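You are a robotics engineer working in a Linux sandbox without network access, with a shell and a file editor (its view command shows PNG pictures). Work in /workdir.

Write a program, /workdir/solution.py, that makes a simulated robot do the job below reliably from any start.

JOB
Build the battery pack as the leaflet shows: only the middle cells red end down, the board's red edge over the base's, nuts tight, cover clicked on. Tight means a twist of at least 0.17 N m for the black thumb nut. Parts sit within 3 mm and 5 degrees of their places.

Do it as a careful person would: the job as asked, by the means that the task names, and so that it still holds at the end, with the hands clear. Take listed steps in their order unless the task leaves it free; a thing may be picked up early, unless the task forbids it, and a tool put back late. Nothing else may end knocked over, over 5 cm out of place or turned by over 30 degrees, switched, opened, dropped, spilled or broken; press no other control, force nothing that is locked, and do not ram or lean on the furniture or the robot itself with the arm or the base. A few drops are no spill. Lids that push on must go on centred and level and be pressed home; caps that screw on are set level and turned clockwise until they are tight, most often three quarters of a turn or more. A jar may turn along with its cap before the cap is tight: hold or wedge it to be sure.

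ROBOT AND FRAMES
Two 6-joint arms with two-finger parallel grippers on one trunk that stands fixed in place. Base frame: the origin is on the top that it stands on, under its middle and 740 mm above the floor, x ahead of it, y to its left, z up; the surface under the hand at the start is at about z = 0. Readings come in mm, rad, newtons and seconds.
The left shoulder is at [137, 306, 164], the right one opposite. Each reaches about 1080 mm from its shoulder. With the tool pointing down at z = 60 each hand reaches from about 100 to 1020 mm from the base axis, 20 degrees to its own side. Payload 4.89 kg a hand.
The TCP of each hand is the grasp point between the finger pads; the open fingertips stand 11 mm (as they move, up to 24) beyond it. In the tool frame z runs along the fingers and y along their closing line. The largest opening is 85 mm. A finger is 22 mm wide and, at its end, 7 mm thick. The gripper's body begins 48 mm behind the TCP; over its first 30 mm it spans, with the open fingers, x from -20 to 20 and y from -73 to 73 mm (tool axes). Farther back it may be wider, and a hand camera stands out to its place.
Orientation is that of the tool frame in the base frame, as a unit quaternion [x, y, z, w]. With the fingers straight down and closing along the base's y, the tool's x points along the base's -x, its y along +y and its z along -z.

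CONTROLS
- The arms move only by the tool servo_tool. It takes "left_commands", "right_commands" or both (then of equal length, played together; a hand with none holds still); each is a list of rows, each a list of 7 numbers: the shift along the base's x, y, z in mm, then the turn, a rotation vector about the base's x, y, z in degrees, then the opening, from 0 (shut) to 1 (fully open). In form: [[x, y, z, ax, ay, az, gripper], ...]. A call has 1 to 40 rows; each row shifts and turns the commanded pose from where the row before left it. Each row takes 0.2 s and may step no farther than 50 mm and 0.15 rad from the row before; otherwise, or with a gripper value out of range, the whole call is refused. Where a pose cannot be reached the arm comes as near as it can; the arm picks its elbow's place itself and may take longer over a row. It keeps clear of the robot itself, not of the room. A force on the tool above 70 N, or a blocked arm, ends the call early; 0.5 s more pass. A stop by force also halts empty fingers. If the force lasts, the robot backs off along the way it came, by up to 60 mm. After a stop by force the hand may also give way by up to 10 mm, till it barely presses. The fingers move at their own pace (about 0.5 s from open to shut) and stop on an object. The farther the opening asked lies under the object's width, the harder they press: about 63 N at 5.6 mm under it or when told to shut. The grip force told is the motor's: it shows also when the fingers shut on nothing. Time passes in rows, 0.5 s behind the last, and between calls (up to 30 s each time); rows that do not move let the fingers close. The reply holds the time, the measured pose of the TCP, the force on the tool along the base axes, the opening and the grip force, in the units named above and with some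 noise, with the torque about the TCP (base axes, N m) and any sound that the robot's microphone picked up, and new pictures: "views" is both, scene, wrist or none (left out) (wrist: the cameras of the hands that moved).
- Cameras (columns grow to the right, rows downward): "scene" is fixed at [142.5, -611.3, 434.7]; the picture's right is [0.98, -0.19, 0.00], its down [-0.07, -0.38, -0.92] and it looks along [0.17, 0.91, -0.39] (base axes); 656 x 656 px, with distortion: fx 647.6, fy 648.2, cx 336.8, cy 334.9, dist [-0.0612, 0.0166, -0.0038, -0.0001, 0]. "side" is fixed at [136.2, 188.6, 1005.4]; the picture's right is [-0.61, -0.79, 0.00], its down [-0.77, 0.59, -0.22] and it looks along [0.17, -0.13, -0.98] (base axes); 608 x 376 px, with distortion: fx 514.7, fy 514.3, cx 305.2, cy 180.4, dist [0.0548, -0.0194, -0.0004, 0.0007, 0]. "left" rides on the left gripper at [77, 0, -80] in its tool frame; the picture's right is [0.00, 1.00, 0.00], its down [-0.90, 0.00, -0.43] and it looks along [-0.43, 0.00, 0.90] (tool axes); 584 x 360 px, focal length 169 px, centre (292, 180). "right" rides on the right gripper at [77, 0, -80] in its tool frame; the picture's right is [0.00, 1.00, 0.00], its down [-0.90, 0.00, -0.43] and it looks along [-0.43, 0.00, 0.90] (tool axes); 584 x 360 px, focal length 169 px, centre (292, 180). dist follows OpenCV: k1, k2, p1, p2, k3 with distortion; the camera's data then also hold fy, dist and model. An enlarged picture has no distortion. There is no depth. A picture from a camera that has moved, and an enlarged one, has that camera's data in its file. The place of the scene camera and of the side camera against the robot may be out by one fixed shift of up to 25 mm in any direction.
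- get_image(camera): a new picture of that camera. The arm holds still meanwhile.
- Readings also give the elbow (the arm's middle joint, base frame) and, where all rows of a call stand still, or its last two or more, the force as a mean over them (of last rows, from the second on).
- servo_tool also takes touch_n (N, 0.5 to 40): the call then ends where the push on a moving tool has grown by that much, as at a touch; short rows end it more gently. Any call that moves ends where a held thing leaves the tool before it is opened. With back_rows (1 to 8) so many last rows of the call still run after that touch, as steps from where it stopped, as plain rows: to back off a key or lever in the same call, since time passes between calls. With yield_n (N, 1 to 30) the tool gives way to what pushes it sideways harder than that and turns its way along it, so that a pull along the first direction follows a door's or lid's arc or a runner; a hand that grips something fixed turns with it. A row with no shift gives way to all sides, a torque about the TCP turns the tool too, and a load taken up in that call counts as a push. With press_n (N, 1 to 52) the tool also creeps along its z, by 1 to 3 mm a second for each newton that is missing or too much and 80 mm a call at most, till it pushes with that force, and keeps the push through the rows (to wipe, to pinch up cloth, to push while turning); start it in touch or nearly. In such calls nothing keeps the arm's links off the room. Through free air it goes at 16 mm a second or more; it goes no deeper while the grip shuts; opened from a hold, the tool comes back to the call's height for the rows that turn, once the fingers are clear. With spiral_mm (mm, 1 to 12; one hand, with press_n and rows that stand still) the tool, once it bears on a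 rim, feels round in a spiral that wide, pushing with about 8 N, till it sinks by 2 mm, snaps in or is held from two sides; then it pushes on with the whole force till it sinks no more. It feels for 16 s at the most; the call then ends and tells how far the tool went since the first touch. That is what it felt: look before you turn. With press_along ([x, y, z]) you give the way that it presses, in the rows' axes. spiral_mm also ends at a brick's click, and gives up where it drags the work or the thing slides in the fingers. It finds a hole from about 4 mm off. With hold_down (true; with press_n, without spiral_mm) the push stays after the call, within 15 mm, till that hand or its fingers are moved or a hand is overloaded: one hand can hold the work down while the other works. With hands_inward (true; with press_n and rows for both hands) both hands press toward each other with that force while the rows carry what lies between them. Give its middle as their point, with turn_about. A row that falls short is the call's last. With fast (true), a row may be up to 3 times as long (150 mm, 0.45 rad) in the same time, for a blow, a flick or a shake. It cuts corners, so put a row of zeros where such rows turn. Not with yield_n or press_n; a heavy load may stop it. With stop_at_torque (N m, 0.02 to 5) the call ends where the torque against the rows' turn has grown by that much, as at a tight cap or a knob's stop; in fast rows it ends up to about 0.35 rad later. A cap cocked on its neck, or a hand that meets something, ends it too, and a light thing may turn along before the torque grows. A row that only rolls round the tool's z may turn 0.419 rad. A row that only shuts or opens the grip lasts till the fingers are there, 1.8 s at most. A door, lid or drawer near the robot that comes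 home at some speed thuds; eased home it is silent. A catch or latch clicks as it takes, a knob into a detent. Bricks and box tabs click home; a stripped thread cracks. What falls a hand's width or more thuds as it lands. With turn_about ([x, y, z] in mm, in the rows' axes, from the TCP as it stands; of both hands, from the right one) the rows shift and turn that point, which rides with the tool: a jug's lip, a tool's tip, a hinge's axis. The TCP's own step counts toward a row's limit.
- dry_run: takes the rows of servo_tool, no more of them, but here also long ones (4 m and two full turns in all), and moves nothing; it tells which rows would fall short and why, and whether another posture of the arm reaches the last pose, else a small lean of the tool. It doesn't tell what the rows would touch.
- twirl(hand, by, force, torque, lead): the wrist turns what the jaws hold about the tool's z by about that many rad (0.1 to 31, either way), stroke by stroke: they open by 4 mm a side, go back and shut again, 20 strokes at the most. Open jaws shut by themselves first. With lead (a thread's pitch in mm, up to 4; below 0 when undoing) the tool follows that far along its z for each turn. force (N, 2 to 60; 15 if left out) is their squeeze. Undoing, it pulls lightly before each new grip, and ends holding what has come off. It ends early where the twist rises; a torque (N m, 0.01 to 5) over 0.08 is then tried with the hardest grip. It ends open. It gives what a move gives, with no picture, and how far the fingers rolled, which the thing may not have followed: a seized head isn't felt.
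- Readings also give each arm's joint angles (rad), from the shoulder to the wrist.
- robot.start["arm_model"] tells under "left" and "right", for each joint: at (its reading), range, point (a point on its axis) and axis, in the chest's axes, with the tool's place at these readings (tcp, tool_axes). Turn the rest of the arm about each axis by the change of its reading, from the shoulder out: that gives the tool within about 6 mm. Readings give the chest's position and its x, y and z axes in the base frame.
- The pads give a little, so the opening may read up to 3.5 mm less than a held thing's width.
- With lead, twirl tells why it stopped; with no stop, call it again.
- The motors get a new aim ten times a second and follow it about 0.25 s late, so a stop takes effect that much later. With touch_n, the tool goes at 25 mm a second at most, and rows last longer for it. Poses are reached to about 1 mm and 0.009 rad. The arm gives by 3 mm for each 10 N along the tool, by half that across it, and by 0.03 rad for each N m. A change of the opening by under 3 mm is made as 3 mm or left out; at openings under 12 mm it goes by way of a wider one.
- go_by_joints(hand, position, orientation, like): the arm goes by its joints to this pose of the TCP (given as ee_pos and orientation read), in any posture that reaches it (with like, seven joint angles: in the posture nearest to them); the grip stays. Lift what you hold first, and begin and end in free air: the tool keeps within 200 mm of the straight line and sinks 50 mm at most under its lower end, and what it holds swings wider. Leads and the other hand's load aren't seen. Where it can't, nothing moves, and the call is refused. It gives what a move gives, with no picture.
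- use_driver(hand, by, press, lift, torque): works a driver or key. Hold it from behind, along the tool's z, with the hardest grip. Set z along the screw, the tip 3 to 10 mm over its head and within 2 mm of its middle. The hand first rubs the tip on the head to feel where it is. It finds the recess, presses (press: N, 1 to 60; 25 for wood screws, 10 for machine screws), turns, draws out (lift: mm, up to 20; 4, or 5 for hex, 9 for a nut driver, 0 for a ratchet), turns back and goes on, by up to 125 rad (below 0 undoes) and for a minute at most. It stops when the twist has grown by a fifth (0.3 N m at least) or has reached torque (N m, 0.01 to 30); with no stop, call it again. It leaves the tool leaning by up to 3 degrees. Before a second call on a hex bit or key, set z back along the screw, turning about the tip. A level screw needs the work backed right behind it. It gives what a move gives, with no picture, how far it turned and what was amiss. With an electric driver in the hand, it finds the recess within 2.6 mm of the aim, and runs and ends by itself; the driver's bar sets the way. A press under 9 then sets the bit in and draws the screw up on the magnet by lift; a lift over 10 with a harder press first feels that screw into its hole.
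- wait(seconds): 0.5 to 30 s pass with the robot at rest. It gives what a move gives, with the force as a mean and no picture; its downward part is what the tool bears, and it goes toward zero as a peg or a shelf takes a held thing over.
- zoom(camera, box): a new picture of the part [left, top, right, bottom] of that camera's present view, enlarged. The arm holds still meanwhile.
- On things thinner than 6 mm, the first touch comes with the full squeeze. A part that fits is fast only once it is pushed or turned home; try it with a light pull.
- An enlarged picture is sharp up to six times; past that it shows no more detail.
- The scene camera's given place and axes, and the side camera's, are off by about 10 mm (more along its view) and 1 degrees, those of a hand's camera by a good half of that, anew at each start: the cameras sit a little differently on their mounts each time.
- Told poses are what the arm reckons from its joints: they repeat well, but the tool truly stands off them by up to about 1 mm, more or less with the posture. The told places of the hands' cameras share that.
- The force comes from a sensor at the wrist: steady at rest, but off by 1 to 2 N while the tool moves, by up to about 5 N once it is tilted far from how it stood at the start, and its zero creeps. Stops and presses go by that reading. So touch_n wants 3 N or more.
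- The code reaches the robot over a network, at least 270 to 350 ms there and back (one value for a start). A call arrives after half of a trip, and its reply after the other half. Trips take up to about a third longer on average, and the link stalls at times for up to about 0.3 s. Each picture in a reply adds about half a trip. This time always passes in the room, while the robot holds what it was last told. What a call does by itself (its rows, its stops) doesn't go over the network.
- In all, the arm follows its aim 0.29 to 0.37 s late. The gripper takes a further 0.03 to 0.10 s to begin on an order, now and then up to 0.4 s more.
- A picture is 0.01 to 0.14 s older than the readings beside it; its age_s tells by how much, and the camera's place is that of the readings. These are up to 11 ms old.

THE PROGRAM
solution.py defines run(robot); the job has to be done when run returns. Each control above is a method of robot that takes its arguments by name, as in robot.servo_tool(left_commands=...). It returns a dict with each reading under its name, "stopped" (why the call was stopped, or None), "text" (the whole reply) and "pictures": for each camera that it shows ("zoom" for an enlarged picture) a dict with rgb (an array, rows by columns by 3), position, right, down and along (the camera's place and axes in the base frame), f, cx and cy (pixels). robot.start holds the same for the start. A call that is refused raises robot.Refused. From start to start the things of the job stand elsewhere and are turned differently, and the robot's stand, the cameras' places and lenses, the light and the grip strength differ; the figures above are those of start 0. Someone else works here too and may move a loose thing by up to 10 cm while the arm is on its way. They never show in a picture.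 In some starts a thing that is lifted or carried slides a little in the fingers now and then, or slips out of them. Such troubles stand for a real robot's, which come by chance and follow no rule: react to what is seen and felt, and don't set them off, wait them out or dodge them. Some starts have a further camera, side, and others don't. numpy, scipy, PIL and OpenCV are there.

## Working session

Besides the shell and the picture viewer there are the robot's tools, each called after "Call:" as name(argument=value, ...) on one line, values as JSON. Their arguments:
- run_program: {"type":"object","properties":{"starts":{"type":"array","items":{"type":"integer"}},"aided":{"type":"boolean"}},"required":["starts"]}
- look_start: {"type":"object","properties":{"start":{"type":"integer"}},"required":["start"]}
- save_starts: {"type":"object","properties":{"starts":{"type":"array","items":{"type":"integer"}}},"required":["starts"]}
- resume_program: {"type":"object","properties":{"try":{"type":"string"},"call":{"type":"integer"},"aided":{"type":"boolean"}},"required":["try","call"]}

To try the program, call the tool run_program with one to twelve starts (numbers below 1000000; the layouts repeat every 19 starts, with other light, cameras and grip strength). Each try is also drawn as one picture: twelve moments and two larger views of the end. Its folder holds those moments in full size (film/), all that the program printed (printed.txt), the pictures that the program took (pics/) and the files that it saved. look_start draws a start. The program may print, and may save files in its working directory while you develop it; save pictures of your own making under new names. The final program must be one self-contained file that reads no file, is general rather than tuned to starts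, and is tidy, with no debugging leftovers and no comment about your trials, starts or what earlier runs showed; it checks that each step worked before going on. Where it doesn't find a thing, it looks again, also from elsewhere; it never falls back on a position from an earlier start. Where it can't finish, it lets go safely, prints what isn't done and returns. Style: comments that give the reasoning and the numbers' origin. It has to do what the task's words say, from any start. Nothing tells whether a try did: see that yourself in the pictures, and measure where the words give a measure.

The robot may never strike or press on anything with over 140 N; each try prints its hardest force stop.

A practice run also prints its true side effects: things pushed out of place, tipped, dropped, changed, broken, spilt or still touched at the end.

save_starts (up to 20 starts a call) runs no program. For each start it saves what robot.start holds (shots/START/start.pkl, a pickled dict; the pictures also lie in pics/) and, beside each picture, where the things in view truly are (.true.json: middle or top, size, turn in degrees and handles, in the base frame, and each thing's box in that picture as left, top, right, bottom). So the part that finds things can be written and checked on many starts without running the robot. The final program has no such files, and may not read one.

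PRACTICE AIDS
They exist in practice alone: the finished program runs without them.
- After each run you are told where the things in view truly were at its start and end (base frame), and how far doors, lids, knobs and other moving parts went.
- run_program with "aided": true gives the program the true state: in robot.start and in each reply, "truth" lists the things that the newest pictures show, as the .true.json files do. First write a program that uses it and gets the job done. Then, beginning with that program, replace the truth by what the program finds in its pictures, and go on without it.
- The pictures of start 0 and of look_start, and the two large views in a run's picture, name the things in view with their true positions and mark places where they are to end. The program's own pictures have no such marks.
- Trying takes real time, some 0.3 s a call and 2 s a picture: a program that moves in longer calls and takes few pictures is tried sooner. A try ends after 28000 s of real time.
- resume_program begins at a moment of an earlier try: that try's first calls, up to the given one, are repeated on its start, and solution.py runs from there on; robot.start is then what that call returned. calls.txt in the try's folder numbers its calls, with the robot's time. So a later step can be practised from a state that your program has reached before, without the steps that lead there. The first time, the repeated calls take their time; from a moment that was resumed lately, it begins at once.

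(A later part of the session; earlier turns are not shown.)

```bash
cd /workdir && cat src/h_plan.py src/i_zplan.py
```

```text
# ---------------------------------------------------------------------------------------
# Grasps
# ---------------------------------------------------------------------------------------

class Grasp:
    """A way to hold a part.

    tips: the point between the fingertips, in the part's frame. The fingers point along
    -up, leaning by so many degrees about the line along which they close. A part is seated
    only from a firm grasp; the others serve to stand it up or to get it out of a corner."""

    def __init__(self, tips, closing, width, lean, up, firm, flip):
        along = apply(turn(closing * radians(lean)), -up)
        closing = -closing if flip else closing
        self.T = frame(np.cross(closing, along), closing, along, tips) @ shift(z=-fingertip(width))
        self.width, self.lean, self.firm = width, abs(lean), firm


def grasps(tips, closing, width, leans=(0,), up=Z, firm=True):
    return [Grasp(tips, closing, width, lean, up, firm, flip) for lean in leans for flip in (False, True)]


def plug_grasps(low, width, firm, others):
    """Grasps for a flat plug that lies on either side. With the fingers leaning, a quarter
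    turn brings its pins down. low: the x of the pads' corner next to the bench. The other
    two give the z of the fingertips' middle for each lean."""
    return [grasp for lean, z in {**firm, **others}.items() for side in (-1, 1)
            for grasp in grasps((side * (low + 11 * abs(cos(radians(lean)))), 0, z), Y, width, [side * lean], firm=lean in firm)]


GRASPS = {
    BASE: grasps((0, 0, 7.5), Y, 62.4),
    HOLDER: [grasp for x in (0, -20, 20) for grasp in grasps((x, 0, 4), Y, 58)]
    + grasps((0, 0, 7), Y, 58, [25], firm=False) + grasps((42, 0, 7), Y, 58, (0, 25, -25), firm=False),
    # Only 15 mm of a cell: the inner finger has to fit between the two rows of cells.
    CELL: [grasp for z, up in ((50, Z), (15, -Z)) for grasp in grasps((0, 0, z), Y, 18, up=up)
           + grasps((0, 0, z - 4 * up[2]), Y, 18, (45, 30, 60), up, firm=False)],
    SPACER: grasps((0, 0, 17), Y, 15) + grasps((1.5, 0, 15), Y, 15, (45, 25), firm=False),
    # The board is thin, so it is held by its two sockets.
    BOARD: grasps((0, 0, 3.8), Y, 22) + grasps((0, 0, 6.5), Y, 22, (-20, 20), firm=False),
    NUT: grasps((0, 0, 8.5), Y, 25) + grasps((-2, 0, 8.5), Y, 25, (20, 35), firm=False),
    MODULE: plug_grasps(-4.5, 26, {45: 3.2, 35: 4.7, 55: 2}, {90: 7, 72: 5, 108: 9, 130: 11, 135: 5.5}) + grasps((0, 0, 4), Y, 26),
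    FUSE: plug_grasps(-2, 19, {35: 3.2, 45: 3.7, 55: 4.4}, {90: 6, 72: 2, 108: 11, 130: 12}) + grasps((0, 0, 4), Y, 19),
    # A cover that lies on its side is taken by the ends of its handle.
    COVER: grasps((0, 0, 113.5), Y, 14) + grasps((0, 0, 117), Y, 14, (-25, 25), firm=False) + [
        grasp for lean in (45, 60, 75, 90) for side in (-1, 1)
        for grasp in grasps((0, side * (90 - lean) / 15, 117 + lean / 10), X, 68, [side * lean], firm=False)],
}


def twins(kind):
    """The moves of a part that leave it as it was. A spacer has two like ends."""
    count = kind.symmetry or 12
    spins = [turn(Z * 2 * pi * i / count) for i in range(count)]
    if kind is SPACER:
        spins += [shift(z=2 * kind.middle[2]) @ turn(Y * pi) @ T for T in spins]
    return spins


@lru_cache(64)
def hand_skin(opening, step):
    """Points on the gripper, closest together on the pads."""
    fingers = finger_solids(opening)
    pads = fingers[0:2] + fingers[5:7]
    return np.vstack([solid.skin(step if solid in pads else 1.5 * step) for solid in fingers]
                     + [solid.skin(3 * step) for solid in HAND_BODY])


# ---------------------------------------------------------------------------------------
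# The bench, and ways across it
# ---------------------------------------------------------------------------------------

# The trunk's foot, its plate and its pole, and the two arms' feet.
ROBOT_BODY = [rod(50, (0, 80)), block((-75, 77), (-29, 29), (79, 107)), block((-150, 25), (-25, 25), (105, 700)),
              *(rod(radius, (0, top), 60, y) for y in (-420, 420) for radius, top in ((86, 100), (66, 230)))]
SHOULDER_SWEEPS = [rod(230, (90, 230), 60, y) for y in (-420, 420)]      # no place for a tall part
HUB = np.array([330, 200, 0])      # over the middle of the bench, on an arm's own side
AMPLE = 15.0                       # more room than this is no better


class Bench:
    """All that is known of what stands on the bench."""

    def __init__(self):
        self.parts, self.columns = [], KDTree([[0, 0, 0]])
        self.blocked = []      # spots that seemed free but were not

    def set_relief(self, points):
        for solid in ROBOT_BODY:
            points = points[solid.distance(points) > 8]
        # What reaches the top of the relief is a leaflet, which leans on to 270 mm.
        points = np.r_[points, points[points[:, 2] > 165] + [20, 0, 45], points[points[:, 2] > 165] + [40, 0, 90]]
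        # Only edges are seen, so all that lies under one counts as solid.
        columns = [points[points[:, 2] > z] * [1, 1, 0] + z * Z for z in np.arange(4, 290, 5)]
        self.columns = KDTree(np.unique(np.round(np.vstack([points, *columns]) / 2), axis=0) * 2)

    def with_parts(self, parts):
        """The bench as it would be with other parts on it."""
        bench = copy(self)
        bench.parts = parts
        return bench

    def distances(self, points, but, reach):
        """For each point, how far it is from anything but the bench top and the given parts."""
        distances = np.minimum(self.columns.query(points, distance_upper_bound=reach)[0], reach)
        solids = [solid for part in self.parts if part not in but for solid in part.solids]
        low, high = points.min(axis=0), points.max(axis=0)
        for solid in solids + ROBOT_BODY:
            size = abs(solid.T[:3, :3]) @ solid.half + reach
            middle = solid.T[:3, 3]
            if (middle - size < high).all() and (middle + size > low).all():
                near = (abs(points - middle) < size).all(axis=1)
                distances[near] = np.minimum(distances[near], solid.distance(points[near]))
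        return distances

    def room(self, points, but=()):
        return self.distances(points, but, AMPLE).min()

    def hidden(self, part, stance):
        """The share of a part that other things hide from the camera, just before it is taken."""
        points, eye = apply(stance.pose, part.kind.skin[::7]), apply(stance.above(15), CAMERA)
        near = [other for other in self.parts if other is not part and norm(other.middle - points[0]) < 150]
        solids = [solid for other in near for solid in other.solids] + ROBOT_BODY
        return np.any([solid.hides(points, eye) for solid in solids], axis=0).mean()

    def arm_room(self, arm, q, but=()):
        """The room round the arm's shoulder, forearm and three wrist housings, taken as balls."""
        tool, (foot, shoulder, elbow, first, second, _), _ = arm.forward(q)
        third = apply(tool, -245 * Z)
        centres = np.array([1.1 * shoulder - 0.1 * foot, (elbow + first) / 2, (elbow + 3 * first) / 4,
                            first, (first + second) / 2, second, (second + third) / 2, third])
        return (np.minimum(self.distances(centres, but, 90), centres[:, 2]) - [75, 55, 55, 68, 58, 62, 58, 70]).min()

    def route(self, arm, start, q, goal, load=None, but=(), opening=None):
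        """The lowest free way up, across and down, as poses and joint angles, or None.

        load: points on what the hand holds, in the tool frame. Low ways come first, as
        what slips out of the fingers then doesn't fall far."""
        body = hand_skin(round(opening or arm.opening), 7)
        body = body if load is None else np.r_[body, load]
        depth = max(T[2, 3] - apply(T, body)[:, 2].min() for T in (start, goal))
        foot, hub = arm.points[0], HUB * [1, arm.sign, 1]
        # Near the trunk the wrist has no room to roll. It has, upright at the hub, or farther ahead.
        by_hub = [placed(swing((T[:3, 3] - foot) * [1, 1, 0], (hub - foot) * [1, 1, 0]) @ swing(T[:3, 2], -Z) @ T, hub)
                  for T in (start, goal)]
        detours = [], by_hub, [placed(T, [hub[0], T[1, 3], 0]) for T in (start, goal)]
        for drawn_in, height, detour in itertools.product((0, 0.1), (0, 105, 150, 200, 290), detours):
            z = max(height + depth, start[2, 3], goal[2, 3])
            # A stretched arm can't rise without drawing in.
            corners = [placed(T, [*T[:2, 3] + drawn_in * (foot[:2] - T[:2, 3]), z]) for T in (start, goal)]
            corners[1:1] = [raised(T, z) for T in detour]
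            way, last, angles = [], start, q
            for corner in [*corners, goal]:
                line = arm.line(last, angles, corner)
                if line is None:
                    break
                way, (last, angles) = way + line, line[-1]
            else:
                if self.passable(arm, [(start, q), *way], body, z, but):
                    return way
        return None

    def passable(self, arm, way, body, z, but):
        """Whether a way has room: ample on its level stretch, less where it starts and ends."""
        for (A, _), (B, q) in zip(way, way[1:]):
            level = min(A[2, 3], B[2, 3]) > z - 1
            if not np.allclose(A, B, atol=0.01):
                poses = np.array([between(A, B, share, roll_between(A, B)) for share in (0.25, 0.5, 0.75, 1)])
                points = np.vstack([apply(T, body) for T in poses])
                if min(self.room(points, but), points[:, 2].min()) < (10 if level else 2):
                    return False
                if self.arm_room(arm, q, but) < 3:
                    return False
        return True

    def stance(self, part, pose, grasp, margins):
        """How the hand can stand to take or leave a part at a pose, or None.

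        margins: by how much the fingers may open, widest first."""
        tool = pose @ grasp.T
        if tool[2, 2] > 0.1 or apply(tool, hand_skin(grasp.width, 7))[:, 2].min() < 0.3:
            return None
        play, opening = 0.5, None
        for margin in margins:
            wide = min(grasp.width + margin, FULL_OPENING)
            room = self.room(apply(tool, hand_skin(wide, 2.5)), [part])
            if min(room, margin / 2) > play:
                play, opening = min(room, margin / 2), wide
            if room > margin / 2 or room < -margin / 2 - 2:
                break
        if opening is None:
            return None
        # The way out leads straight up, or from under the trunk's plate first to the side.
        hand, ahead = apply(tool, hand_skin(opening, 7)), unit(tool[:3, 2] * [1, 1, 0])
        body = np.r_[hand, apply(pose, part.kind.skin[::3])]
        for rise, aside in ((0, 0 * Z), (6, -45 * ahead), (20, 45 * ahead)):
            shifts = [rise * Z, rise * Z + aside / 2, *(aside + (rise + more) * Z for more in (0, 30, 60))]
            if all(solid.distance(body + move).min() > 2 for solid in ROBOT_BODY for move in shifts):
                if not rise or all(self.room(hand + move) > 1 for move in shifts):
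                    return Stance(pose, grasp, opening, play + room / 10, rise * Z + aside)
        return None

    def stances(self, part, pose, grasp, margins):
        return list(filter(None, (self.stance(part, pose @ twin, grasp, margins) for twin in twins(part.kind))))

    def free_spots(self, part, count=6):
        """Places in the middle of the bench with the most room round them."""
        spots = lattice(np.arange(150, 440, 10), np.arange(-270, 280, 10), [6])
        room, best = self.distances(spots, [part], 150), []
        room = np.minimum(room, self.distances(spots + 90 * Z, [part], 150))
        for spot in self.blocked + part.stopovers:
            room = np.minimum(room, norm((spots - spot)[:, :2], axis=1) - 30)
        for _ in range(count):
            best.append(spots[room.argmax()] * [1, 1, 0])
            room[norm(spots - best[-1], axis=1) < 70] = -1
        return best


class Stance:
    """The hand at a part: the part's pose, the grasp, the fingers' opening, the play that
    this leaves, and the shift by which the hand first leaves."""

    def __init__(self, pose, grasp, opening, play, aside):
        self.pose, self.grasp, self.opening, self.play, self.aside = pose, grasp, opening, play, aside

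    @property
    def tool(self):
        return self.pose @ self.grasp.T

    def above(self, height):
        return shift(*self.aside + height * Z) @ self.tool


# ---------------------------------------------------------------------------------------
# Choosing grasps
# ---------------------------------------------------------------------------------------

class Planner:
    """Finds the next transfer that brings one of some like parts nearer to a goal pose.

    Where no firm grasp fits both the part as it lies and the goal, the part is set down in
    the open on the way, once or twice, and taken anew. With no goal, any open place will do.
    play: the least room that the hand has to have as it takes the part."""

    def __init__(self, worker, bench, parts, goal, play=0):
        self.worker, self.bench, self.parts, self.goal, self.play = worker, bench, parts, goal, play
        self.kind, self.reached = parts[0].kind, {}
        self.grasps = GRASPS[self.kind]
        for name in ("stopovers", "stances", "leads_on", "serves"):
            setattr(self, name, lru_cache(None)(getattr(self, name)))

    def stopovers(self, part):
        """The part as it could be set down in the open."""
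        poses = [shift(*spot) @ turn(Z * yaw) @ rest for spot in self.bench.free_spots(part)
                 for rest in self.kind.rests for yaw in self.kind.yaws(rest, 12)]
        return [place for place in (Part(self.kind, T) for T in poses) if self.bench.room(place.skin, [part]) > 8
                and all(sweep.distance(place.skin).min() > 0 for sweep in SHOULDER_SWEEPS)]

    def stances(self, part, place, grasp, picking):
        """The hand's stances at a part that is at some place (None: at the goal), roomiest first."""
        pose = self.goal if place is None else place.pose
        found = self.bench.stances(part, pose, grasp, PICK_MARGINS if picking else RELEASE_MARGINS)
        # For a pick the camera has to look down on the part.
        return sorted((s for s in found if not picking or s.tool[2, 0] > -0.5 and s.play > self.play), key=lambda s: -s.play)

    def stands(self, arm, part, stance):
        """Whether an arm can take a stance with some bend left in its elbow. Only of the arm at
        work can the robot be asked."""
        if (arm, stance) not in self.reached:
            way = self.worker.approach(arm, stance)
            q = way and way[-1][1]
            fits = way and q[2] > 0.7 and self.bench.arm_room(arm, q, [part]) > 3 and not arm.was_refused(stance.tool)
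            self.reached[arm, stance] = way if fits else None
        way = self.reached[arm, stance]
        if isinstance(way, list) and arm is self.worker.arm:
            self.reached[arm, stance] = way = arm.clear_of_robot([T for T, _ in way])
            arm.refused += [] if way else [stance.tool]
        return bool(way)

    def serves(self, arm, part, grasp, stops):
        """Whether a part that is held so can get to the goal with so many stopovers."""
        if not stops:
            return grasp.firm and any(self.stands(arm, part, put) for put in self.stances(part, None, grasp, False))
        return any(self.leads_on(part, place, stops - 1) and self.stands(arm, part, put)
                   for place in self.stopovers(part) for put in self.stances(part, place, grasp, False))

    def leads_on(self, part, place, stops):
        """Whether a part can get to the goal from a place, with so many stopovers."""
        if self.goal is None:
            return self.kind.rest_number(place.pose) < self.kind.usual
        return any(self.serves(arm, part, grasp, stops) and self.stands(arm, part, pick)
                   for arm in self.worker.by_readiness() for grasp in self.grasps
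                   for pick in self.stances(part, place, grasp, True))

    def transfers(self, stops):
        """All pairs of stances with one grasp: first those with room, little turning, a plain
        grasp and a free view."""
        found, now = [], self.worker.arm.pose
        for part, (number, grasp) in itertools.product(self.parts, enumerate(self.grasps)):
            picks = self.stances(part, part, grasp, True)
            places = self.stopovers(part) if stops else [None] * grasp.firm
            hidden = {pick: self.bench.hidden(part, pick) for pick in picks if places}
            for place in places if picks else []:
                for pick, put in itertools.product(picks, self.stances(part, place, grasp, False)):
                    turning = angle_between(now, pick.tool) + angle_between(pick.tool, put.tool)
                    merit = min(pick.play, 6) + min(put.play, 3) - 0.3 * turning - 0.5 * (number // 2) - 8 * hidden[pick]
                    found.append((merit, part, pick, put, place))
        return [transfer[1:] for transfer in sorted(found, key=lambda transfer: -transfer[0])]

    def route(self, arm, part, pick, put, clear):
        """The way to hover over the part, if there is a way on from there with it."""
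        there = self.bench.route(arm, arm.pose, arm.q, pick.above(HOVER), opening=pick.opening)
        down = there and arm.line(*there[-1], pick.tool)
        if down:      # the robot judges a way by the fingers as they stand
            arm.grip(pick.opening)
        if not down or not arm.clear_of_robot([T for T, _ in there + down]):
            self.reached[arm, pick] = False
            return None
        load = apply(inv(pick.grasp.T), self.kind.skin[::3])
        on = self.bench.route(arm, *there[-1], put.above(clear), load, [part], pick.grasp.width)
        if not on or not arm.line(*on[-1], put.tool) or not arm.clear_of_robot([T for T, _ in there + on]):
            self.reached[arm, put] = False
            return None
        return [T for T, _ in there]

    def begin(self, clear=HOVER):
        """Brings a hand over a part. Gives the part, the two stances, and whether the second
        is at the goal, which is come to from so high above. None if there is no way."""
        if self.worker.arm.pose[2, 3] > 190 and self.worker.arm.opening > 50:
            self.worker.arm.grip(40)
        for stops in [1] if self.goal is None else range(3):
            transfers = self.transfers(stops)
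            for arm in self.worker.by_readiness():
                for part, pick, put, place in transfers:
                    def sound():
                        return (self.stands(arm, part, pick) and (not stops or self.leads_on(part, place, stops - 1))
                                and self.stands(arm, part, put))
                    if sound():
                        if arm is not self.worker.arm:
                            self.worker.use(arm)
                            self.serves.cache_clear()
                            self.leads_on.cache_clear()
                        route = sound() and self.route(arm, part, pick, put, HOVER if stops else clear)
                        if route:
                            note("chosen", part.kind.name, arm.side, stops, pick.grasp.lean, pick.opening, round(pick.play, 1), pick.aside, put.opening, round(put.play, 1))
                            arm.follow(route)
                            return part, pick, put, not stops
        return None
```

```bash
cd /workdir && cat src/i_work.py src/k_run.py
```

```text
# ---------------------------------------------------------------------------------------
# Moving about, looking and picking up
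# ---------------------------------------------------------------------------------------

# Where each hand stops to look over the bench, at a height that clears the leaflets.
SURVEY = {"left": [(450, 460), (450, 330), (450, 190), (320, 210), (320, 380)],
          "right": [(450, 50), (450, -100), (450, -250), (450, -380), (310, -290), (310, -130), (310, 40),
                    (170, 240), (170, 90), (170, -50), (170, -200)]}
ELSEWHERE = (-35, 55), 75      # a second survey is shifted so, and turned by so many degrees
SURVEY_HEIGHT, SEARCH_HEIGHT = 270, 220
SURVEY_BOX = [110, 0, 475, 225]      # the part of the picture that the open fingers leave free
HOVER = 55
PICK_MARGINS, RELEASE_MARGINS = (20, 12, 7), (10, 6, 3.5)


class Worker:
    """Works with one arm at a time; the other waits upright over its foot."""

    def __init__(self, robot):
        self.robot, self.bench = robot, Bench()
        self.arms = [Arm(robot, "right"), Arm(robot, "left")]
        self.arm, self.parked = self.arms[1], []
        self.held, self.grasp, self.in_hand, self.held_width = None, None, None, 0
        self.picture = None      # the last close look
        self.landed_early = False
        self.lost = []           # parts that are no longer where they were seen

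    # -- Moving

    def hub(self, arm, yaw=0.0):
        return pointing_down(HUB * [1, arm.sign, 1] + 420 * Z, yaw)

    def glide(self, arm, *corners):
        """Goes straight from corner to corner, where nothing stands; tells whether it could."""
        poses, q = [arm.pose], arm.q
        for corner in corners:
            line = arm.line(poses[-1], q, corner)
            if line is None or any(self.bench.arm_room(arm, angles, [self.held]) < -3 for _, angles in line):
                return False
            poses, q = poses + [T for T, _ in line], line[-1][1]
        if not arm.clear_of_robot(poses[1:]):
            return False
        arm.follow(poses[1:])
        return True

    def rise(self, arm, height):
        """Takes a hand up to a height. A stretched arm has to draw in for that."""
        up, inward = max(0, height - arm.pose[2, 3]) * Z, (arm.points[0] - arm.pose[:3, 3]) * [1, 1, 0]
        if up[2] > 5 and not any(self.glide(arm, shift(*up + share * inward) @ arm.pose) for share in (0, 0.1, 0.2)):
            if arm is not self.arm or not self.travel(self.hub(arm)):
                raise Trouble(f"the {arm.side} hand can't rise")

    def park(self, arm):
        self.rise(arm, 330)
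        upright = swing(arm.pose[:3, 2], -Z) @ arm.pose
        # Turned well inward, it has its shoulder behind the bench.
        for inward, yaw in itertools.product((65, 50), (yaw_of(upright) + pi, 0)):
            hub = self.hub(arm, yaw)
            rest = arm.forward(np.r_[np.radians([inward, 0, 25, 25, 90]), np.clip(arm.q[5], -2.5, 2.5)])[0]
            if self.glide(arm, hub, rest):
                self.parked.append(arm)
                return
        raise Trouble(f"the {arm.side} arm can't make way")

    def use(self, arm):
        for other in self.arms:
            if other is not arm and other not in self.parked:
                self.park(other)
        if arm in self.parked:
            if not self.glide(arm, self.hub(arm)):
                raise Trouble(f"the {arm.side} arm can't get to work")
            self.parked.remove(arm)
        self.arm = arm

    def by_readiness(self):
        return sorted(self.arms, key=lambda arm: arm is not self.arm)

    def load(self):
        return None if self.held is None else apply(self.in_hand, self.held.kind.skin[::3])

    def travel(self, goal):
        """Takes the hand to a pose by a free way; tells whether there was one."""
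        arm = self.arm
        way = self.bench.route(arm, arm.pose, arm.q, goal, self.load(), [self.held], self.held and arm.width)
        if way is None or not arm.clear_of_robot([T for T, _ in way]):
            return False
        arm.follow([T for T, _ in way])
        self.check_hold()
        return True

    # -- Looking

    def survey(self, aside=(0, 0), spin=0):
        """Pictures of the whole bench, from two sides."""
        pictures = []
        for arm in self.arms[::-1]:
            self.use(arm)
            self.rise(arm, SURVEY_HEIGHT)
            arm.grip(FULL_OPENING)
            stops = np.array(SURVEY[arm.side]) + aside
            for yaw, some in ((spin, stops), (spin - 150 * arm.sign, stops[::-1])):
                for x, y in some:
                    if self.glide(arm, pointing_down([x, y, SURVEY_HEIGHT], radians(yaw))):
                        pictures.append(zoom(arm, SURVEY_BOX))
            own = [picture for picture in pictures if picture.arm is arm]
            arm.cast = colour_cast(own) if len(own) > 4 else arm.cast
        return pictures

    def look_round(self, point):
        """Pictures of the bench round a point, from five places."""
        pictures = []
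        self.arm.opening = FULL_OPENING
        for offset in ((30, 0), (-40, -90), (100, -90), (100, 90), (-40, 90)):
            x, y = point[:2] + offset
            for yaw in (0, pi / 2, -pi / 2):
                if self.travel(pointing_down([np.clip(x, 170, 470), y, SEARCH_HEIGHT], yaw)):
                    pictures.append(zoom(self.arm, SURVEY_BOX))
                    break
        return pictures

    def lose(self, part, why):
        """Notes that a part has to be searched for, and gives the trouble to raise. It is
        still given room where it was, as it may merely have been hard to see."""
        self.lost.append(part)
        return Trouble(f"the {part.kind.name} {why}")

    def search(self):
        """Finds the lost parts again: round their last places, else on the whole bench."""
        while self.lost:
            part = self.lost[-1]
            known = [other for other in self.bench.parts if other not in self.lost]
            # With only a part of the bench in view, a poor match may be some other thing.
            found = (find(self.look_round(part.middle), part.kind, 1, known, 0.1 * (part.kind in NEEDED))
                     or find(self.survey(), part.kind, 1, known)
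                     or find(self.survey(*ELSEWHERE), part.kind, 1, known, -0.2))
            if not found:
                raise GiveUp(f"the {part.kind.name} is nowhere to be seen")
            note("found", part.kind.name, 0, 0, part.pose, found[0].pose)
            self.lost.pop().pose = found[0].pose

    def around(self, part):
        """The solids that may hide some of a part."""
        near = [other for other in self.bench.parts if other is not part and norm(other.middle - part.middle) < 200]
        return [solid for other in near for solid in other.solids] + hiding(part.kind, part.pose) + ROBOT_BODY

    def sight(self, part):
        """Takes a close look at a part that lies on the bench, and corrects its pose.
        Tells whether it is still about where it was."""
        kind, others = part.kind, self.around(part)
        picture = self.picture = zoom_on(self.arm, part.skin, 12)
        picture.fingers += self.held.solids if self.held else []
        share, paint, T = recognise(picture, kind, part.pose, others)
        note("sight", kind.name, share, paint, part.pose, T, picture, kind)
        if share < (0.5 if kind in NEEDED else 0.42) or paint < 0.15:      # the pack's parts have play
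            return False
        part.pose = kind.spun_like(T, part.pose)
        return True

    def sight_in_hand(self):
        """Finds how the held part sits between the pads, which let it slide only in their plane."""
        part, tool = self.held, self.arm.pose
        part.pose = tool @ self.in_hand
        picture, others = zoom_on(self.arm, part.skin, 20), self.around(part)
        T, share = close_fit(picture, part.kind, part.pose, [0.8, 0.4, 0.8], [0.3, 1.5, 0.3], 2, others, tool)
        first = share
        # It may have slid down, or turned between the pads. A plug's ends hardly show against them.
        if share < (0.55 if part.kind in PLUGS else 0.85):
            pads, paint = tool @ shift(z=fingertip(self.arm.width) - 6), paint_seen(picture, part.kind.shape, T, others)
            for drop, twist in itertools.product((0, 3, 6, 10), (0, -6, 6)):
                guess = raised(pads @ turn(Y * radians(twist)) @ inv(pads) @ part.pose, -drop)
                slid, slid_share = close_fit(picture, part.kind, guess, [2, 0.4, 2], [0.3, 4, 0.3], 2.5, others, tool)
                if slid_share > max(share, first + 0.1) and paint_seen(picture, part.kind.shape, slid, others) > paint - 0.05:
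                    T, share = slid, slid_share
        note("in hand", part.kind.name + f"{first:.2f}", share, paint_seen(picture, part.kind.shape, T), part.pose, T, picture, part.kind, tool)
        if share > 0.5:
            self.in_hand, part.pose = inv(tool) @ T, T

    def check_hold(self):
        part = self.held
        if part is not None:
            part.pose = self.arm.pose @ self.in_hand
            if self.arm.width < self.held_width - 4:
                self.held = None
                part.pose = part.kind.rested(raised(part.pose, -part.skin[:, 2].min()))
                raise self.lose(part, "has slipped out")

    # -- Picking up

    def approach(self, arm, stance):
        """An arm's poses and joint angles on its way down to a stance, or None. The way
        starts where the arm is if it is at work, else over the middle of the bench."""
        hub = self.hub(arm)
        way = [(arm.pose, arm.q) if arm is self.arm else (hub, arm.inverse(hub, arm.q_model))]
        corners = [raised(way[0][0], max(0, 200 - way[0][0][2, 3])), stance.above(HOVER + 60), stance.tool]
        for by_hub in ([], [placed(stance.tool, hub[:3, 3])]):
            way = way[:1]
            for corner in corners[:1] + by_hub + corners[1:]:
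                line = arm.line(*way[-1], corner)
                if line is None:
                    break
                way += line
            else:
                return way[1:]
        return None

    def pick_up(self, part, stance):
        """Takes a part that the hand hovers over, and lifts it. Tells whether it did: a close
        look may show that the part lies otherwise than thought, which calls for a new plan."""
        arm, width = self.arm, stance.grasp.width
        height = part.skin[:, 2].max() + 4 - apply(stance.tool, hand_skin(stance.opening, 7))[:, 2].min()
        moves = [-height * Z]
        if stance.aside.any():
            height, moves = 10, [-10 * Z, -stance.aside * [1, 1, 0], -stance.aside[2] * Z]
        # One look from where it hovers, and one just before the fingers go round the part.
        part.pose = stance.pose
        hidden = self.bench.hidden(part, stance) > 0.6
        for look in range(1 if hidden else 2):
            if not self.sight(part):
                arm.refused += [stance.tool] if hidden else []
                raise self.lose(part, "is not where it was")
            distance, angle = apart(stance.pose, part.pose)
            if angle > 0.2 or distance > max(3, stance.play):
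                return False
            stance.pose = part.pose
            if look == 0 or apart(arm.pose, stance.above(height))[0] > 1.5:
                arm.settle(stance.above(height), 0.6)
        if not all(arm.feel(move, 6, 3) for move in moves):
            arm.refused.append(stance.tool)
            raise self.lose(part, "is not free to be taken")
        arm.grip(width - 9)
        arm.send(arm.still(2))
        if not width - 4.5 < arm.width < width + 2:
            arm.grip(stance.opening)
            raise self.lose(part, "is not between the fingers")
        # The pads centre and square the part; the rest is as it was seen.
        planned, seen = inv(stance.grasp.T), inv(arm.pose) @ part.pose
        self.in_hand = shift(*apply(seen, stance.grasp.T[:3, 3]) * [1, 0, 1]) @ planned
        self.held, self.grasp, self.held_width = part, stance.grasp, arm.width
        note("gripped", part.kind.name, arm.width, 0, planned, seen)
        arm.follow([shift(*stance.aside + 4 * Z) @ arm.pose], 4)
        arm.follow([stance.above(HOVER)], 15)
        self.check_hold()
        return True

    def set_down(self, put):
        """Carries the held part to a place on the bench and lowers it by feel."""
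        arm, part = self.arm, self.held
        if not self.travel(put.above(HOVER)):
            raise Trouble("no way to a free spot")
        self.sight_in_hand()
        home = put.pose @ inv(self.in_hand)
        arm.settle(raised(home, HOVER - 15), 0.8)
        if arm.feel((6 + home[2, 3] - arm.pose[2, 3]) * Z, 5, 3):
            arm.feel(-12 * Z, 3, 0.7)
        self.check_hold()
        early, before = arm.pose[2, 3] > home[2, 3] + 5, self.landed_early
        self.landed_early = early and not before
        if self.landed_early:      # if that happens twice, the part is held otherwise than thought
            self.bench.blocked.append(part.middle)
            raise Trouble(f"something is in the way under the {part.kind.name}")
        self.let_go(put.opening)
        part.stopovers = [*part.stopovers[-2:], part.middle]
        if early or not self.sight(part):
            raise self.lose(part, "did not stay where it was put")

    def let_go(self, opening):
        """Opens the fingers and draws them up."""
        arm = self.arm
        self.held.pose, self.held = arm.pose @ self.in_hand, None
        arm.grip(opening)
        arm.follow([raised(arm.pose, HOVER)], 10)

    def back_off(self):
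        """After a trouble: draws the hand up, from under the trunk's plate first back."""
        arm = self.arm
        for move in (0 * Z, *(45 * sign * unit(arm.pose[:3, 2] * [1, 1, 0]) for sign in (-1, 1))):
            points = apply(shift(*move) @ arm.pose, hand_skin(round(arm.width), 7))
            if min(solid.distance(points + rise * Z).min() for solid in ROBOT_BODY for rise in (20, 60)) > 2:
                arm.feel(move + 3 * Z, 15)
                arm.feel(max(0, min(70, 200 - arm.pose[2, 3])) * Z, 15, 5)
                break
        try:
            self.check_hold()
        except Trouble as trouble:
            print(trouble)


    def withdraw(self):
        """Ends with the hand empty, open and well above the bench."""
        try:
            self.back_off()
            if self.held:
                self.set_aside()
            self.rise(self.arm, SURVEY_HEIGHT)
            self.arm.grip(FULL_OPENING)
        except (Trouble, GiveUp, self.robot.Refused) as reason:
            print(f"The hand could not be cleared: {reason}.")


def run(robot):
    builder, to_do = Builder(robot), list(STEPS)
    try:
        builder.persist(builder.take_stock)
        builder.persist(builder.place_base)
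        while to_do:
            builder.persist(builder.attempt, to_do[0])
            to_do.pop(0)
        print("The pack is built.")
    except (GiveUp, robot.Refused) as reason:
        print(f"Stopped: {reason}. Not done: {', '.join(step.kind.name for step in to_do)}.")
    finally:
        builder.withdraw()
```

```bash
cd /workdir && cat src/j_job.py; cat exp/devrun.py
```

```text
# ---------------------------------------------------------------------------------------
# The job
# ---------------------------------------------------------------------------------------

class Step:
    """A part of the leaflet: its pose in the pack, how far over that it first engages, and
    the earlier step whose part has the holes for it."""

    def __init__(self, kind, place, entry, host=None):
        self.kind, self.place, self.entry, self.host = kind, place, entry, host
        # How far short it may stop and count as down; a nut's thread takes it the last 5 mm.
        self.slack = 6.5 if kind is NUT else 2
        # From how far short it is well enough guided to be let go of and pressed home.
        self.tight = 0 if kind is NUT else entry - 1.2 if kind in PLUGS else min(entry - 3, 15)


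def on_studs(kind, x, z):
    return Step(kind, shift(x, 0, z), STUD_TOP - z)


SOCKET_TOP = 92
LOWER_HOLDER, TOP_BOARD = on_studs(HOLDER, 0, 14), on_studs(BOARD, 0, 79)
# The leaflet's order. The two middle cells, at x = 0, go in upside down. Fuse and module share
# one picture; the fuse is first, as fingers that hold it would not pass the wider module.
STEPS = [LOWER_HOLDER,
         *(Step(CELL, shift(x, y, 14) if x else shift(x, y, 79) @ turn(Y * pi), 18, LOWER_HOLDER)
           for x, y in CELL_PLACES),
         *(on_studs(SPACER, x, 32) for x in STUDS),
         on_studs(HOLDER, 0, 61),
         TOP_BOARD,
         *(on_studs(NUT, x, 80.6) for x in STUDS),
         Step(FUSE, shift(16, 0, SOCKET_TOP), PIN_LENGTH, TOP_BOARD),
         Step(MODULE, shift(-16, 0, SOCKET_TOP), PIN_LENGTH, TOP_BOARD),
         Step(COVER, shift(z=6), 100)]
FIRM_PUSH = 50      # push fits take up to 45 N, and the sensor may be off by a few


def pack_kind(steps):
    """What the pack looks like after some steps."""
    return stacked(tuple(steps)) if steps else BASE


@lru_cache(None)
def stacked(steps):
    shape = Shape().add(BASE.shape, np.eye(4))
    for step in steps:
        shape.add(step.kind.shape, step.place)
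    spots, normals = shape.spots.transpose(1, 0, 2)
    shows = np.ones(len(spots), bool)
    for solid in shape.solids:
        shows &= ~solid.hides(spots + normals, spots + 1000 * (normals + 1.5 * Z))
    shape.spots, shape.colours = shape.spots[shows], shape.colours[shows]
    broad = [step.kind for step in steps if step.kind in (HOLDER, BOARD, COVER)]
    return Kind("pack", shape, [BASE, *broad][-1].paints, [UPRIGHT], [], 1)


class Builder(Worker):

    def __init__(self, robot):
        super().__init__(robot)
        self.pack, self.done = None, []      # done: the steps whose parts are on the pack
        self.tight = []                      # those whose nuts are tight

    def loose(self, kind):
        return [part for part in self.bench.parts if part.kind is kind and part is not self.pack]

    def take_stock(self):
        """Finds all parts, and what else stands on the bench."""
        for arm in self.arms:
            note("calibrated", arm.side, calibrate(arm))

        def complete(pictures, caution=0.0):
            for kind, count in NEEDED.items():
                if len(self.loose(kind)) < count:
                    self.bench.parts += find(pictures, kind, count - len(self.loose(kind)), self.bench.parts, caution)
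            note("have", len(self.bench.parts))
            return len(self.bench.parts) == sum(NEEDED.values())
        first = self.survey()
        if not complete(first):
            second = self.survey(*ELSEWHERE)
            if not complete(second):
                complete(first + second, -0.25)
        self.bench.set_relief(relief(first, self.bench.parts))
        if not self.loose(BASE):
            raise GiveUp("the base is nowhere to be seen")
        self.pack, = self.loose(BASE)

    def make_room(self, parts, goal, play):
        """Begins to set a loose part aside that keeps the hand from some parts or their goal."""
        def gap(other):
            points = [goal[:3, 3], *(part.middle for part in parts)]
            return min(norm(other.middle - point) for point in points) - other.kind.radius
        for other in sorted(self.bench.parts, key=gap):
            if other is not self.pack and other not in parts and gap(other) < 130:
                rest = self.bench.with_parts([part for part in self.bench.parts if part is not other])
                without = Planner(self, rest, parts, goal, play)
                if any(without.leads_on(part, part, stops) for stops in (0, 1) for part in parts):
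                    return Planner(self, self.bench, [other], None, play).begin()
        return None

    def fetch(self, parts, goal, clear):
        """Takes one of some like parts in a grasp that fits a goal; gives the stance there."""
        for _ in range(8):
            for play in (2.5, 0):      # a tight squeeze is the last resort
                transfer = Planner(self, self.bench, parts, goal, play).begin(clear) or self.make_room(parts, goal, play)
                if transfer:
                    break
            else:
                raise self.lose(parts[0], "is out of reach as it seems to lie")
            part, pick, put, last = transfer
            if self.pick_up(part, pick):
                if last:
                    return put
                self.set_down(put)
        raise Trouble(f"no firm hold on the {parts[0].kind.name}")

    def set_aside(self):
        """Frees the hand of what it holds, at an open place."""
        part, planner = self.held, Planner(self, self.bench, [self.held], None)
        for place in planner.stopovers(part):
            for put in planner.stances(part, place, self.grasp, False):
                if planner.stands(self.arm, part, put) and self.travel(put.above(HOVER)):
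                    return self.set_down(put)
        raise GiveUp(f"there is no place to set the {part.kind.name} down")

    def cramped(self, step, pose):
        """Whether the hands would lack room for a step, with the base at a pose."""
        number, parts = STEPS.index(step), self.loose(step.kind)
        later = {other.kind for other in STEPS[number:]} - {step.kind}
        bench = self.bench.with_parts([Part(pack_kind(STEPS[:number]), pose), *(p for kind in later for p in self.loose(kind))])
        planner, part = Planner(self, bench, parts, pose @ step.place), parts[0]
        # The keyed module can be taken only by the side that is up. A nut needs room to turn.
        grasps = [grasp for grasp in planner.grasps if grasp.firm and (step.kind is not MODULE or (part.pose @ grasp.T)[2, 2] < -0.3)]
        fitting = (put for arm in self.by_readiness() for grasp in grasps
                   for put in planner.stances(part, None, grasp, False) if planner.stands(arm, part, put))
        return next(itertools.islice(fitting, 15 if step.kind is NUT else 0, None), None) is None

    def place_base(self):
        """Shifts the base if it stands too near the trunk or otherwise awkwardly, keeping
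        within the 5 cm and 30 degrees by which things may be displaced."""
        here = self.pack.pose
        outward = unit(here[:3, 3] * [1, 1, 0])
        # It may creep by a few millimetres while it is worked on.
        snags = [step for step in STEPS if self.loose(step.kind) and self.cramped(step, shift(*-4 * outward) @ here)]
        for way, twist in itertools.product((0, 45, -45, 90, -90) if snags else (), (0, 22, -22)):
            there = shift(*apply(turn(Z * radians(way)), 40 * outward)) @ here @ turn(Z * radians(twist))
            if self.bench.room(apply(there, BASE.skin), [self.pack]) > 8:
                if not any(self.cramped(step, shift(*-4 * outward) @ there) for step in snags + STEPS if self.loose(step.kind)):
                    note("base to", way, twist, [STEPS.index(s) for s in snags])
                    return self.set_down(self.fetch([self.pack], there, HOVER))

    def view_pack(self, step, put):
        """Carries the part over its seat, and on the way looks at the pack."""
        place = inv(self.pack.pose) @ put.pose
        clear = max(step.entry, self.pack.skin[:, 2].max() - apply(put.pose, step.kind.skin)[:, 2].min()) + 20
        over = put.above(clear)
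        if step.kind in (HOLDER, BOARD, COVER):      # these would hide the pack
            back = shift(x=-125 if step.kind is COVER else -95)
            views = [over @ move for move in (back, shift(y=120), shift(y=-120), turn(Z * pi) @ back,
                                              turn(Z * pi / 2) @ back, turn(-Z * pi / 2) @ back)]
        else:                                        # a leaning hand has its camera low
            views = [raised(over, 110), over] if put.grasp.lean else [over, raised(over, 60)]
        if not any(self.travel(view) and self.sight(self.pack) for view in views):
            raise self.lose(self.pack, "is not where it was")
        put.pose = self.pack.pose @ place
        if step.host:      # it has up to a millimetre of play on the studs
            host = self.pack.pose @ step.host.place
            seen, share, _ = self.sight_on_pack(step.host, [0.7, 0.7, 0.4], [0.2, 0.2, 0.7])
            if share > 0.6:
                put.pose = seen @ inv(host) @ put.pose
        if not self.travel(put.above(clear)):
            raise Trouble("no way to the pack")
        self.sight_in_hand()
        distance, angle = apart(self.in_hand, inv(self.grasp.T))
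        if distance > 12 or angle > 0.2:
            raise Trouble(f"the {step.kind.name} has slid too far in the fingers")
        if step.kind in (SPACER, NUT):      # what is seen of the pack has play round the studs
            stud = shift(*put.pose[:2, 3], STUD_TOP)
            picture = zoom_on(self.arm, apply(stud, STUD.skin))
            seen, share = close_fit(picture, STUD, scanned(picture, STUD, stud, self.held.solids),
                                    [1, 1, 0.01], [0.01] * 3, 0.5, self.held.solids)
            note("stud", "", share, 0.0, stud, seen, picture, STUD)
            if share > 0.6 and apart(seen, stud)[0] < 2.5:
                put.pose = seen @ inv(stud) @ put.pose

    def sight_on_pack(self, step, shifts, degrees, highest=0):
        """Fits one of the pack's parts, which may stand so much too high, by itself to the last
        picture of the pack. Gives its pose, and the shares of its edges and paint that are seen."""
        others = Part(pack_kind([other for other in self.done if other is not step]), self.pack.pose).solids
        results = []
        for rise in np.arange(0, highest + 1, 2.5):
            T, share = close_fit(self.picture, step.kind, raised(self.pack.pose @ step.place, rise), shifts, degrees, 1.5, others)
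            results.append((T, share, paint_seen(self.picture, step.kind.shape, T, others)))
            if share > 0.8:
                break
        T, share, paint = max(results, key=lambda result: result[1] + result[2] / 2 - result[0][2, 3] / 100)
        note("on pack", step.kind.name, share, paint, self.pack.pose @ step.place, T, self.picture, step.kind)
        return T, share, paint

    def insert(self, step, put):
        """Lowers the held part by feel; gives how far it stays short of its place."""
        arm = self.arm
        home = put.pose @ inv(self.in_hand)

        def short():
            self.check_hold()
            return arm.pose[2, 3] - home[2, 3]
        arm.settle(raised(home, step.entry + 3))
        note("settled", step.kind.name, 0, 0, raised(home, step.entry + 3), arm.pose)
        for _ in range(3):
            # Slowly while it enters and as it comes home, faster in between.
            legs = [(height, pace) for height, pace in ((step.entry - 4, 0.8), (3, 3)) if 3 <= height < short() - 1]
            for height, pace in legs if step.entry > 12 else []:
                if not arm.feel((height - short()) * Z, 4 + pace, pace):
                    break
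            else:
                arm.feel((-4 - short()) * Z, 5, 0.8)
            note("down", short(), arm.force)
            before = short()
            if before > step.slack:
                arm.press(15, 3, spiral_mm=3)
                note("spiral", short(), arm.force)
            if not step.slack < short() < before - 1:
                break
        return short()

    def plug_in(self, step, put):
        """Starts the held plug in its socket; gives how far it stays short of its place.

        A socket grips the pins from its mouth on, so feeling round would drag the pack along.
        The hand pushes as hard as the pads bear, and tries with a light pull. The pictures
        are least sure along the line of sight, so further tries are to either side that way."""
        arm = self.arm
        for aside in (0, 0.8, -0.8, 1.6, -1.6):
            arm.settle(raised(put.pose @ shift(x=aside) @ inv(self.in_hand), step.entry + 3))
            idle = arm.force[2]
            arm.feel(-9 * Z, 5, 0.8)
            arm.press(24, 8)
            self.check_hold()
            self.sight_in_hand()      # it may have slid in the pads rather than gone in
            short = self.held.pose[2, 3] - put.pose[2, 3]
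            note("plug", aside, short, arm.force[2] - idle)
            if short < step.entry - 3.5:
                return short
            for _ in range(3):
                arm.nudge(1.3 * Z)
                note("pull", arm.force[2] - idle)
                if arm.force[2] < idle - 1.6:      # the pack weighs 6 N
                    arm.press(24, 6)
                    return min(short, step.tight)
        return np.inf

    def place(self, step):
        """Fetches a step's part and lets go of it in its seat; gives how far short it was felt to be."""
        if not self.loose(step.kind):
            raise GiveUp(f"a {step.kind.name} is nowhere to be seen")
        put = self.fetch(self.loose(step.kind), self.pack.pose @ step.place, step.entry + 20)
        arm, part = self.arm, self.held
        arm.clicked = False
        for _ in range(2):
            self.view_pack(step, put)
            short = self.plug_in(step, put) if step.kind in PLUGS else self.insert(step, put)
            if short <= max(step.slack, step.tight):
                break
            arm.feel(max(5, step.entry + 10 - short) * Z, 10)
        else:
            raise Trouble(f"the {step.kind.name} does not go in")
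        if step.kind is COVER:
            arm.press(FIRM_PUSH, 10)
        self.bench.parts.remove(part)
        self.count_done([*self.done, step])
        if step.kind is NUT:      # the fingers stay round it
            self.held = None
        else:
            self.let_go(put.opening)
        return short

    def count_done(self, steps):
        self.done, self.pack.kind = steps, pack_kind(steps)

    def go_over(self, point, yaws, what):
        """Brings the hand, fingers down, to 35 mm over a point of the pack."""
        poses = sorted((pointing_down(point, yaw) for yaw in yaws), key=lambda T: angle_between(T, self.arm.pose))
        if not any(self.travel(raised(T, 35)) for T in poses):
            raise Trouble(f"no way to the {what}")

    def check_seat(self, step):
        """Looks whether a step's part is on the pack; gives how far it stands over its place."""
        here, spot, seen = self.arm.pose, (self.pack.pose @ step.place)[:3, 3] * [1, 1, 0], False
        for view in (here, *(pointing_down(spot + SEARCH_HEIGHT * Z, yaw) for yaw in (0, pi / 2, -pi / 2))):
            if (view is here or self.travel(view)) and self.sight(self.pack):
                T, share, paint = self.sight_on_pack(step, [0.5, 0.5, 4], [1, 1, 1.5], max(step.tight, step.slack))
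                if share > 0.45 and paint > 0.3 or step.kind in PLUGS and share > 0.3 and paint > 0.75:
                    return T[2, 3] - (self.pack.pose @ step.place)[2, 3]
                seen = True
        whole = self.done
        self.count_done(whole[:-1])
        if not seen and not self.sight(self.pack):      # with the part or without, it isn't here
            self.count_done(whole)
            raise self.lose(self.pack, "is not where it was")
        self.bench.parts.append(Part(step.kind, step.kind.rested(self.pack.pose @ step.place)))
        raise self.lose(self.bench.parts[-1], "is not on the pack")

    def tighten(self, step, height):
        """Screws a nut down from a height with the fingers, which may still be round it."""
        arm, seat = self.arm, self.pack.pose @ step.place
        level = np.r_[seat[:2, 3], SOCKET_TOP + 2 + fingertip(24)]
        if norm(arm.pose[:3, 3] - level) > 10:
            arm.opening = NUT_OPENING
            self.go_over(level, np.arange(4) * pi / 2, "nut")
            arm.settle(placed(arm.pose, level + 15 * Z))
            if not arm.feel(-15 * Z, 5, 2):
                raise Trouble("the fingers met something by the nut")
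        wrench = Wrench(arm, np.r_[arm.pose[:2, 3], level[2]])
        try:
            ends = wrench.roll_range(lambda hand: self.bench.room(hand, [self.pack]) > 5)
            wrench.run_down(*ends, height)
            wrench.make_tight(*ends, seat)
            self.tight.append(step)
        finally:
            arm.relax()
            arm.grip(NUT_OPENING)
        arm.follow([raised(arm.pose, HOVER)], 10)

    def press_home(self, step):
        """Presses a part home with the fingertips; gives how far it then stands over its place."""
        arm, seat = self.arm, self.pack.pose @ step.place
        arm.opening = 7 if step.kind is SPACER else 0      # round the stud
        tips = np.r_[seat[:2, 3], apply(seat, step.kind.skin)[:, 2].max() + fingertip(arm.opening)]
        # The fingertips lie along a plug, and between the rows of cells on a holder.
        along = yaw_of(self.pack.pose) + (pi / 2 if step.kind in PLUGS else 0)
        self.go_over(tips, (along, along + pi), step.kind.name)
        arm.settle(raised(placed(arm.pose, tips), step.tight + 2), 0.6)
        arm.feel((tips[2] - 3 - arm.pose[2, 3]) * Z, 5, 0.8)
        note("on top", arm.pose[2, 3] - tips[2])
        short = arm.press(FIRM_PUSH, 8, seat[:3, 0] * (step.kind in PLUGS)) - tips[2]
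        note("pressed", short)
        arm.follow([raised(arm.pose, HOVER)], 10)
        return short

    def attempt(self, step):
        fresh = step not in self.done
        short = self.place(step) if fresh else np.inf
        if step.kind is NUT:
            if step not in self.tight:
                self.tighten(step, THREAD if fresh else self.check_seat(step) - 0.3)
            if self.check_seat(step) > 3:
                self.tight.remove(step)
                raise Trouble("the nut is tight but not down")
        elif step.kind in (*PLUGS, COVER):      # these snap home
            self.check_seat(step)
            short = self.press_home(step)
            self.check_seat(step)
            if not self.arm.clicked and (step.kind is COVER or short > 0):
                raise Trouble(f"the {step.kind.name} does not snap home")
        elif max(short, self.check_seat(step)) > 2:
            if self.press_home(step) > 2:
                raise Trouble(f"the {step.kind.name} does not go home")
            self.check_seat(step)

    def recover(self):
        """After a trouble: gets the hand up and empty, and finds what was lost."""
        self.back_off()
        if self.held:
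            self.set_aside()
        self.search()

    def persist(self, action, *arguments):
        """Does something, and after a trouble looks again and does it anew."""
        for tries in range(10):
            try:
                if tries:
                    self.recover()
                return action(*arguments)
            except Trouble as trouble:
                note("TROUBLE", trouble)
                print(f"Trouble: {trouble}.")
        raise GiveUp("too many troubles in a row")

# ---- development wrapper
import pickle, io, os, json, time, traceback
CFG = json.load(open('/workdir/cfg.json'))
LOG = open('log.txt', 'w'); NOTE = open('notes.txt', 'w')
np.set_printoptions(precision=2, suppress=True, linewidth=200)
class Spy:
    def __init__(s, robot): s.r = robot; s.n = 0; s.start = robot.start; s.Refused = robot.Refused; s.t = 0; s.pic = 0
    def __getattr__(s, name):
        f = getattr(s.r, name)
        def call(**k):
            s.n += 1
            a = {x: (f'{len(v)} rows sum {np.array(v)[:, :6].sum(0)} g{v[-1][6]*85:.1f}' if x.endswith('commands') else v) for x, v in k.items() if x != 'views'}
            try: r = f(**k)
            except s.Refused as e: print(s.n, name, a, 'REFUSED', e, file=LOG, flush=True); raise
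            s.t = r.get('time_s', s.t)
            side = k.get('hand') or ('left' if 'left_commands' in k else 'right')
            keep = [l for l in r['text'].split('\n') if not l.startswith(('left_', 'right_', 'chest', 'time_s')) and 'joints allow' not in l or l.startswith(tuple(side + x for x in ('_ee_pos', '_wrist_f', '_moment', '_grip_w')))]
            print(s.n, f'{s.t:.0f}s w{time.time() - T00:.0f}', name, a, '=>', ' | '.join(keep) if name != 'zoom' else '', file=LOG, flush=True)
            return r
        return call
SPY = None; T00 = time.time()
def note(*a):
    if len(a) >= 6 and isinstance(a[4], np.ndarray) and a[4].shape == (4, 4):
        A, B = a[4], a[5]; R = a[8][:3, :3] if len(a) > 8 else np.eye(3)
        s = f'{a[0]} {a[1]} {a[2]:.2f} {a[3]:.2f} at {B[:3,3].round(1)} d {(B[:3,3]-A[:3,3])@R} r {np.degrees(rotvec_of(B@inv(A)))@R}'
        if len(a) > 6:
            p = a[6]; im = p.rgb[..., ::-1].copy(); m = EdgeMatch(p, a[7].shape, B, 0.5)
            for u, f, o in zip(p.project(apply(B, m.local)), m.found, m.offsets):
                cv2.circle(im, tuple(int(v) for v in u * 8), 8, (0, 255, 0) if f and abs(o) < 1.2 else (255, 0, 255), -1, cv2.LINE_AA, 3)
            name = f'n{SPY.n:04d}_{a[0].replace(" ","")}_{a[7].name}'
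            cv2.imwrite(name + '.jpg', im)
            if CFG.get('keep'): pickle.dump(dict(rgb=p.rgb, f=p.f, centre=p.centre, told=p.told, tool=p.tool, err=p.arm.camera_error, cast=p.arm.cast, width=p.arm.width, before=A, after=B), open(name + '.pkl', 'wb'))
    else:
        s = ' '.join(f'{x:.2f}' if isinstance(x, float) else (' | '.join(l for l in x.split('\n') if not l.startswith(('left_', 'right_', 'chest', 'time_s')) and 'joints allow' not in l) if isinstance(x, str) else str(x)) for x in a)
    print(SPY.n, f'{SPY.t:.0f}s w{time.time() - T00:.0f}', s, file=NOTE, flush=True)
def singles():
    d = {'kind' + k.name: k for k in NEEDED}; d.update({f'step{i}': s for i, s in enumerate(STEPS)})
    d.update({k: v for k, v in globals().items() if isinstance(v, type) and v.__module__ == Arm.__module__})
    d['robot'] = SPY
    return d
def save(b, name):
    ids = {id(v): k for k, v in singles().items()}
    class P(pickle.Pickler):
        def persistent_id(s, o): return ids.get(id(o))
    P(open(name + '.ckpt', 'wb')).dump((SPY.n, b)); print(SPY.n, 'CHECKPOINT', name, file=NOTE, flush=True)
def restore(path):
    d = singles()
    class U(pickle.Unpickler):
        def persistent_load(s, k): return d[k]
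    SPY.n, b = U(open(path, 'rb')).load(); return b
def run(robot):
    global SPY
    SPY = Spy(robot); t0 = time.time()
    try:
        if CFG.get('resume'):
            b = restore(CFG['resume']); b.__dict__.setdefault('tight', []); b.__dict__.setdefault('landed_early', False); b.bench.__dict__.setdefault('blocked', []); [(a.__dict__.setdefault('clicked', False), a.__dict__.setdefault('cast', 0)) for a in b.arms]; b.pack.kind = pack_kind(b.done); [p.__dict__.setdefault('stopovers', []) for p in b.bench.parts]; exec(CFG.get('fix', ''), dict(globals(), b=b)); r = SPY.wait(seconds=0.5)
            if CFG.get('call'): SPY.n = CFG['call'] + 1; [a.read(r) for a in b.arms]
            assert all(norm(a.pose[:3, 3] - r[a.side + '_ee_pos']) < 2 for a in b.arms), 'checkpoint does not match'
        else: b = Builder(SPY); b.persist(b.take_stock); note('stock', [(p.kind.name, p.middle.round().tolist()) for p in b.bench.parts]); save(b, 'stock'); b.persist(b.place_base); save(b, 's00')
        if CFG.get('exec'): exec(open(CFG['exec']).read(), dict(globals(), b=b)); return
        for step in STEPS[len(b.done):CFG.get('until', 99)]:
            b.persist(b.attempt, step); save(b, f's{len(b.done):02d}')
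        if len(b.done) == len(STEPS): b.withdraw(); print('BUILT')
    except Exception: print(traceback.format_exc()[-700:])
    finally: print('calls', SPY.n, 'sim', round(SPY.t), 'wall', round(time.time() - t0))
```

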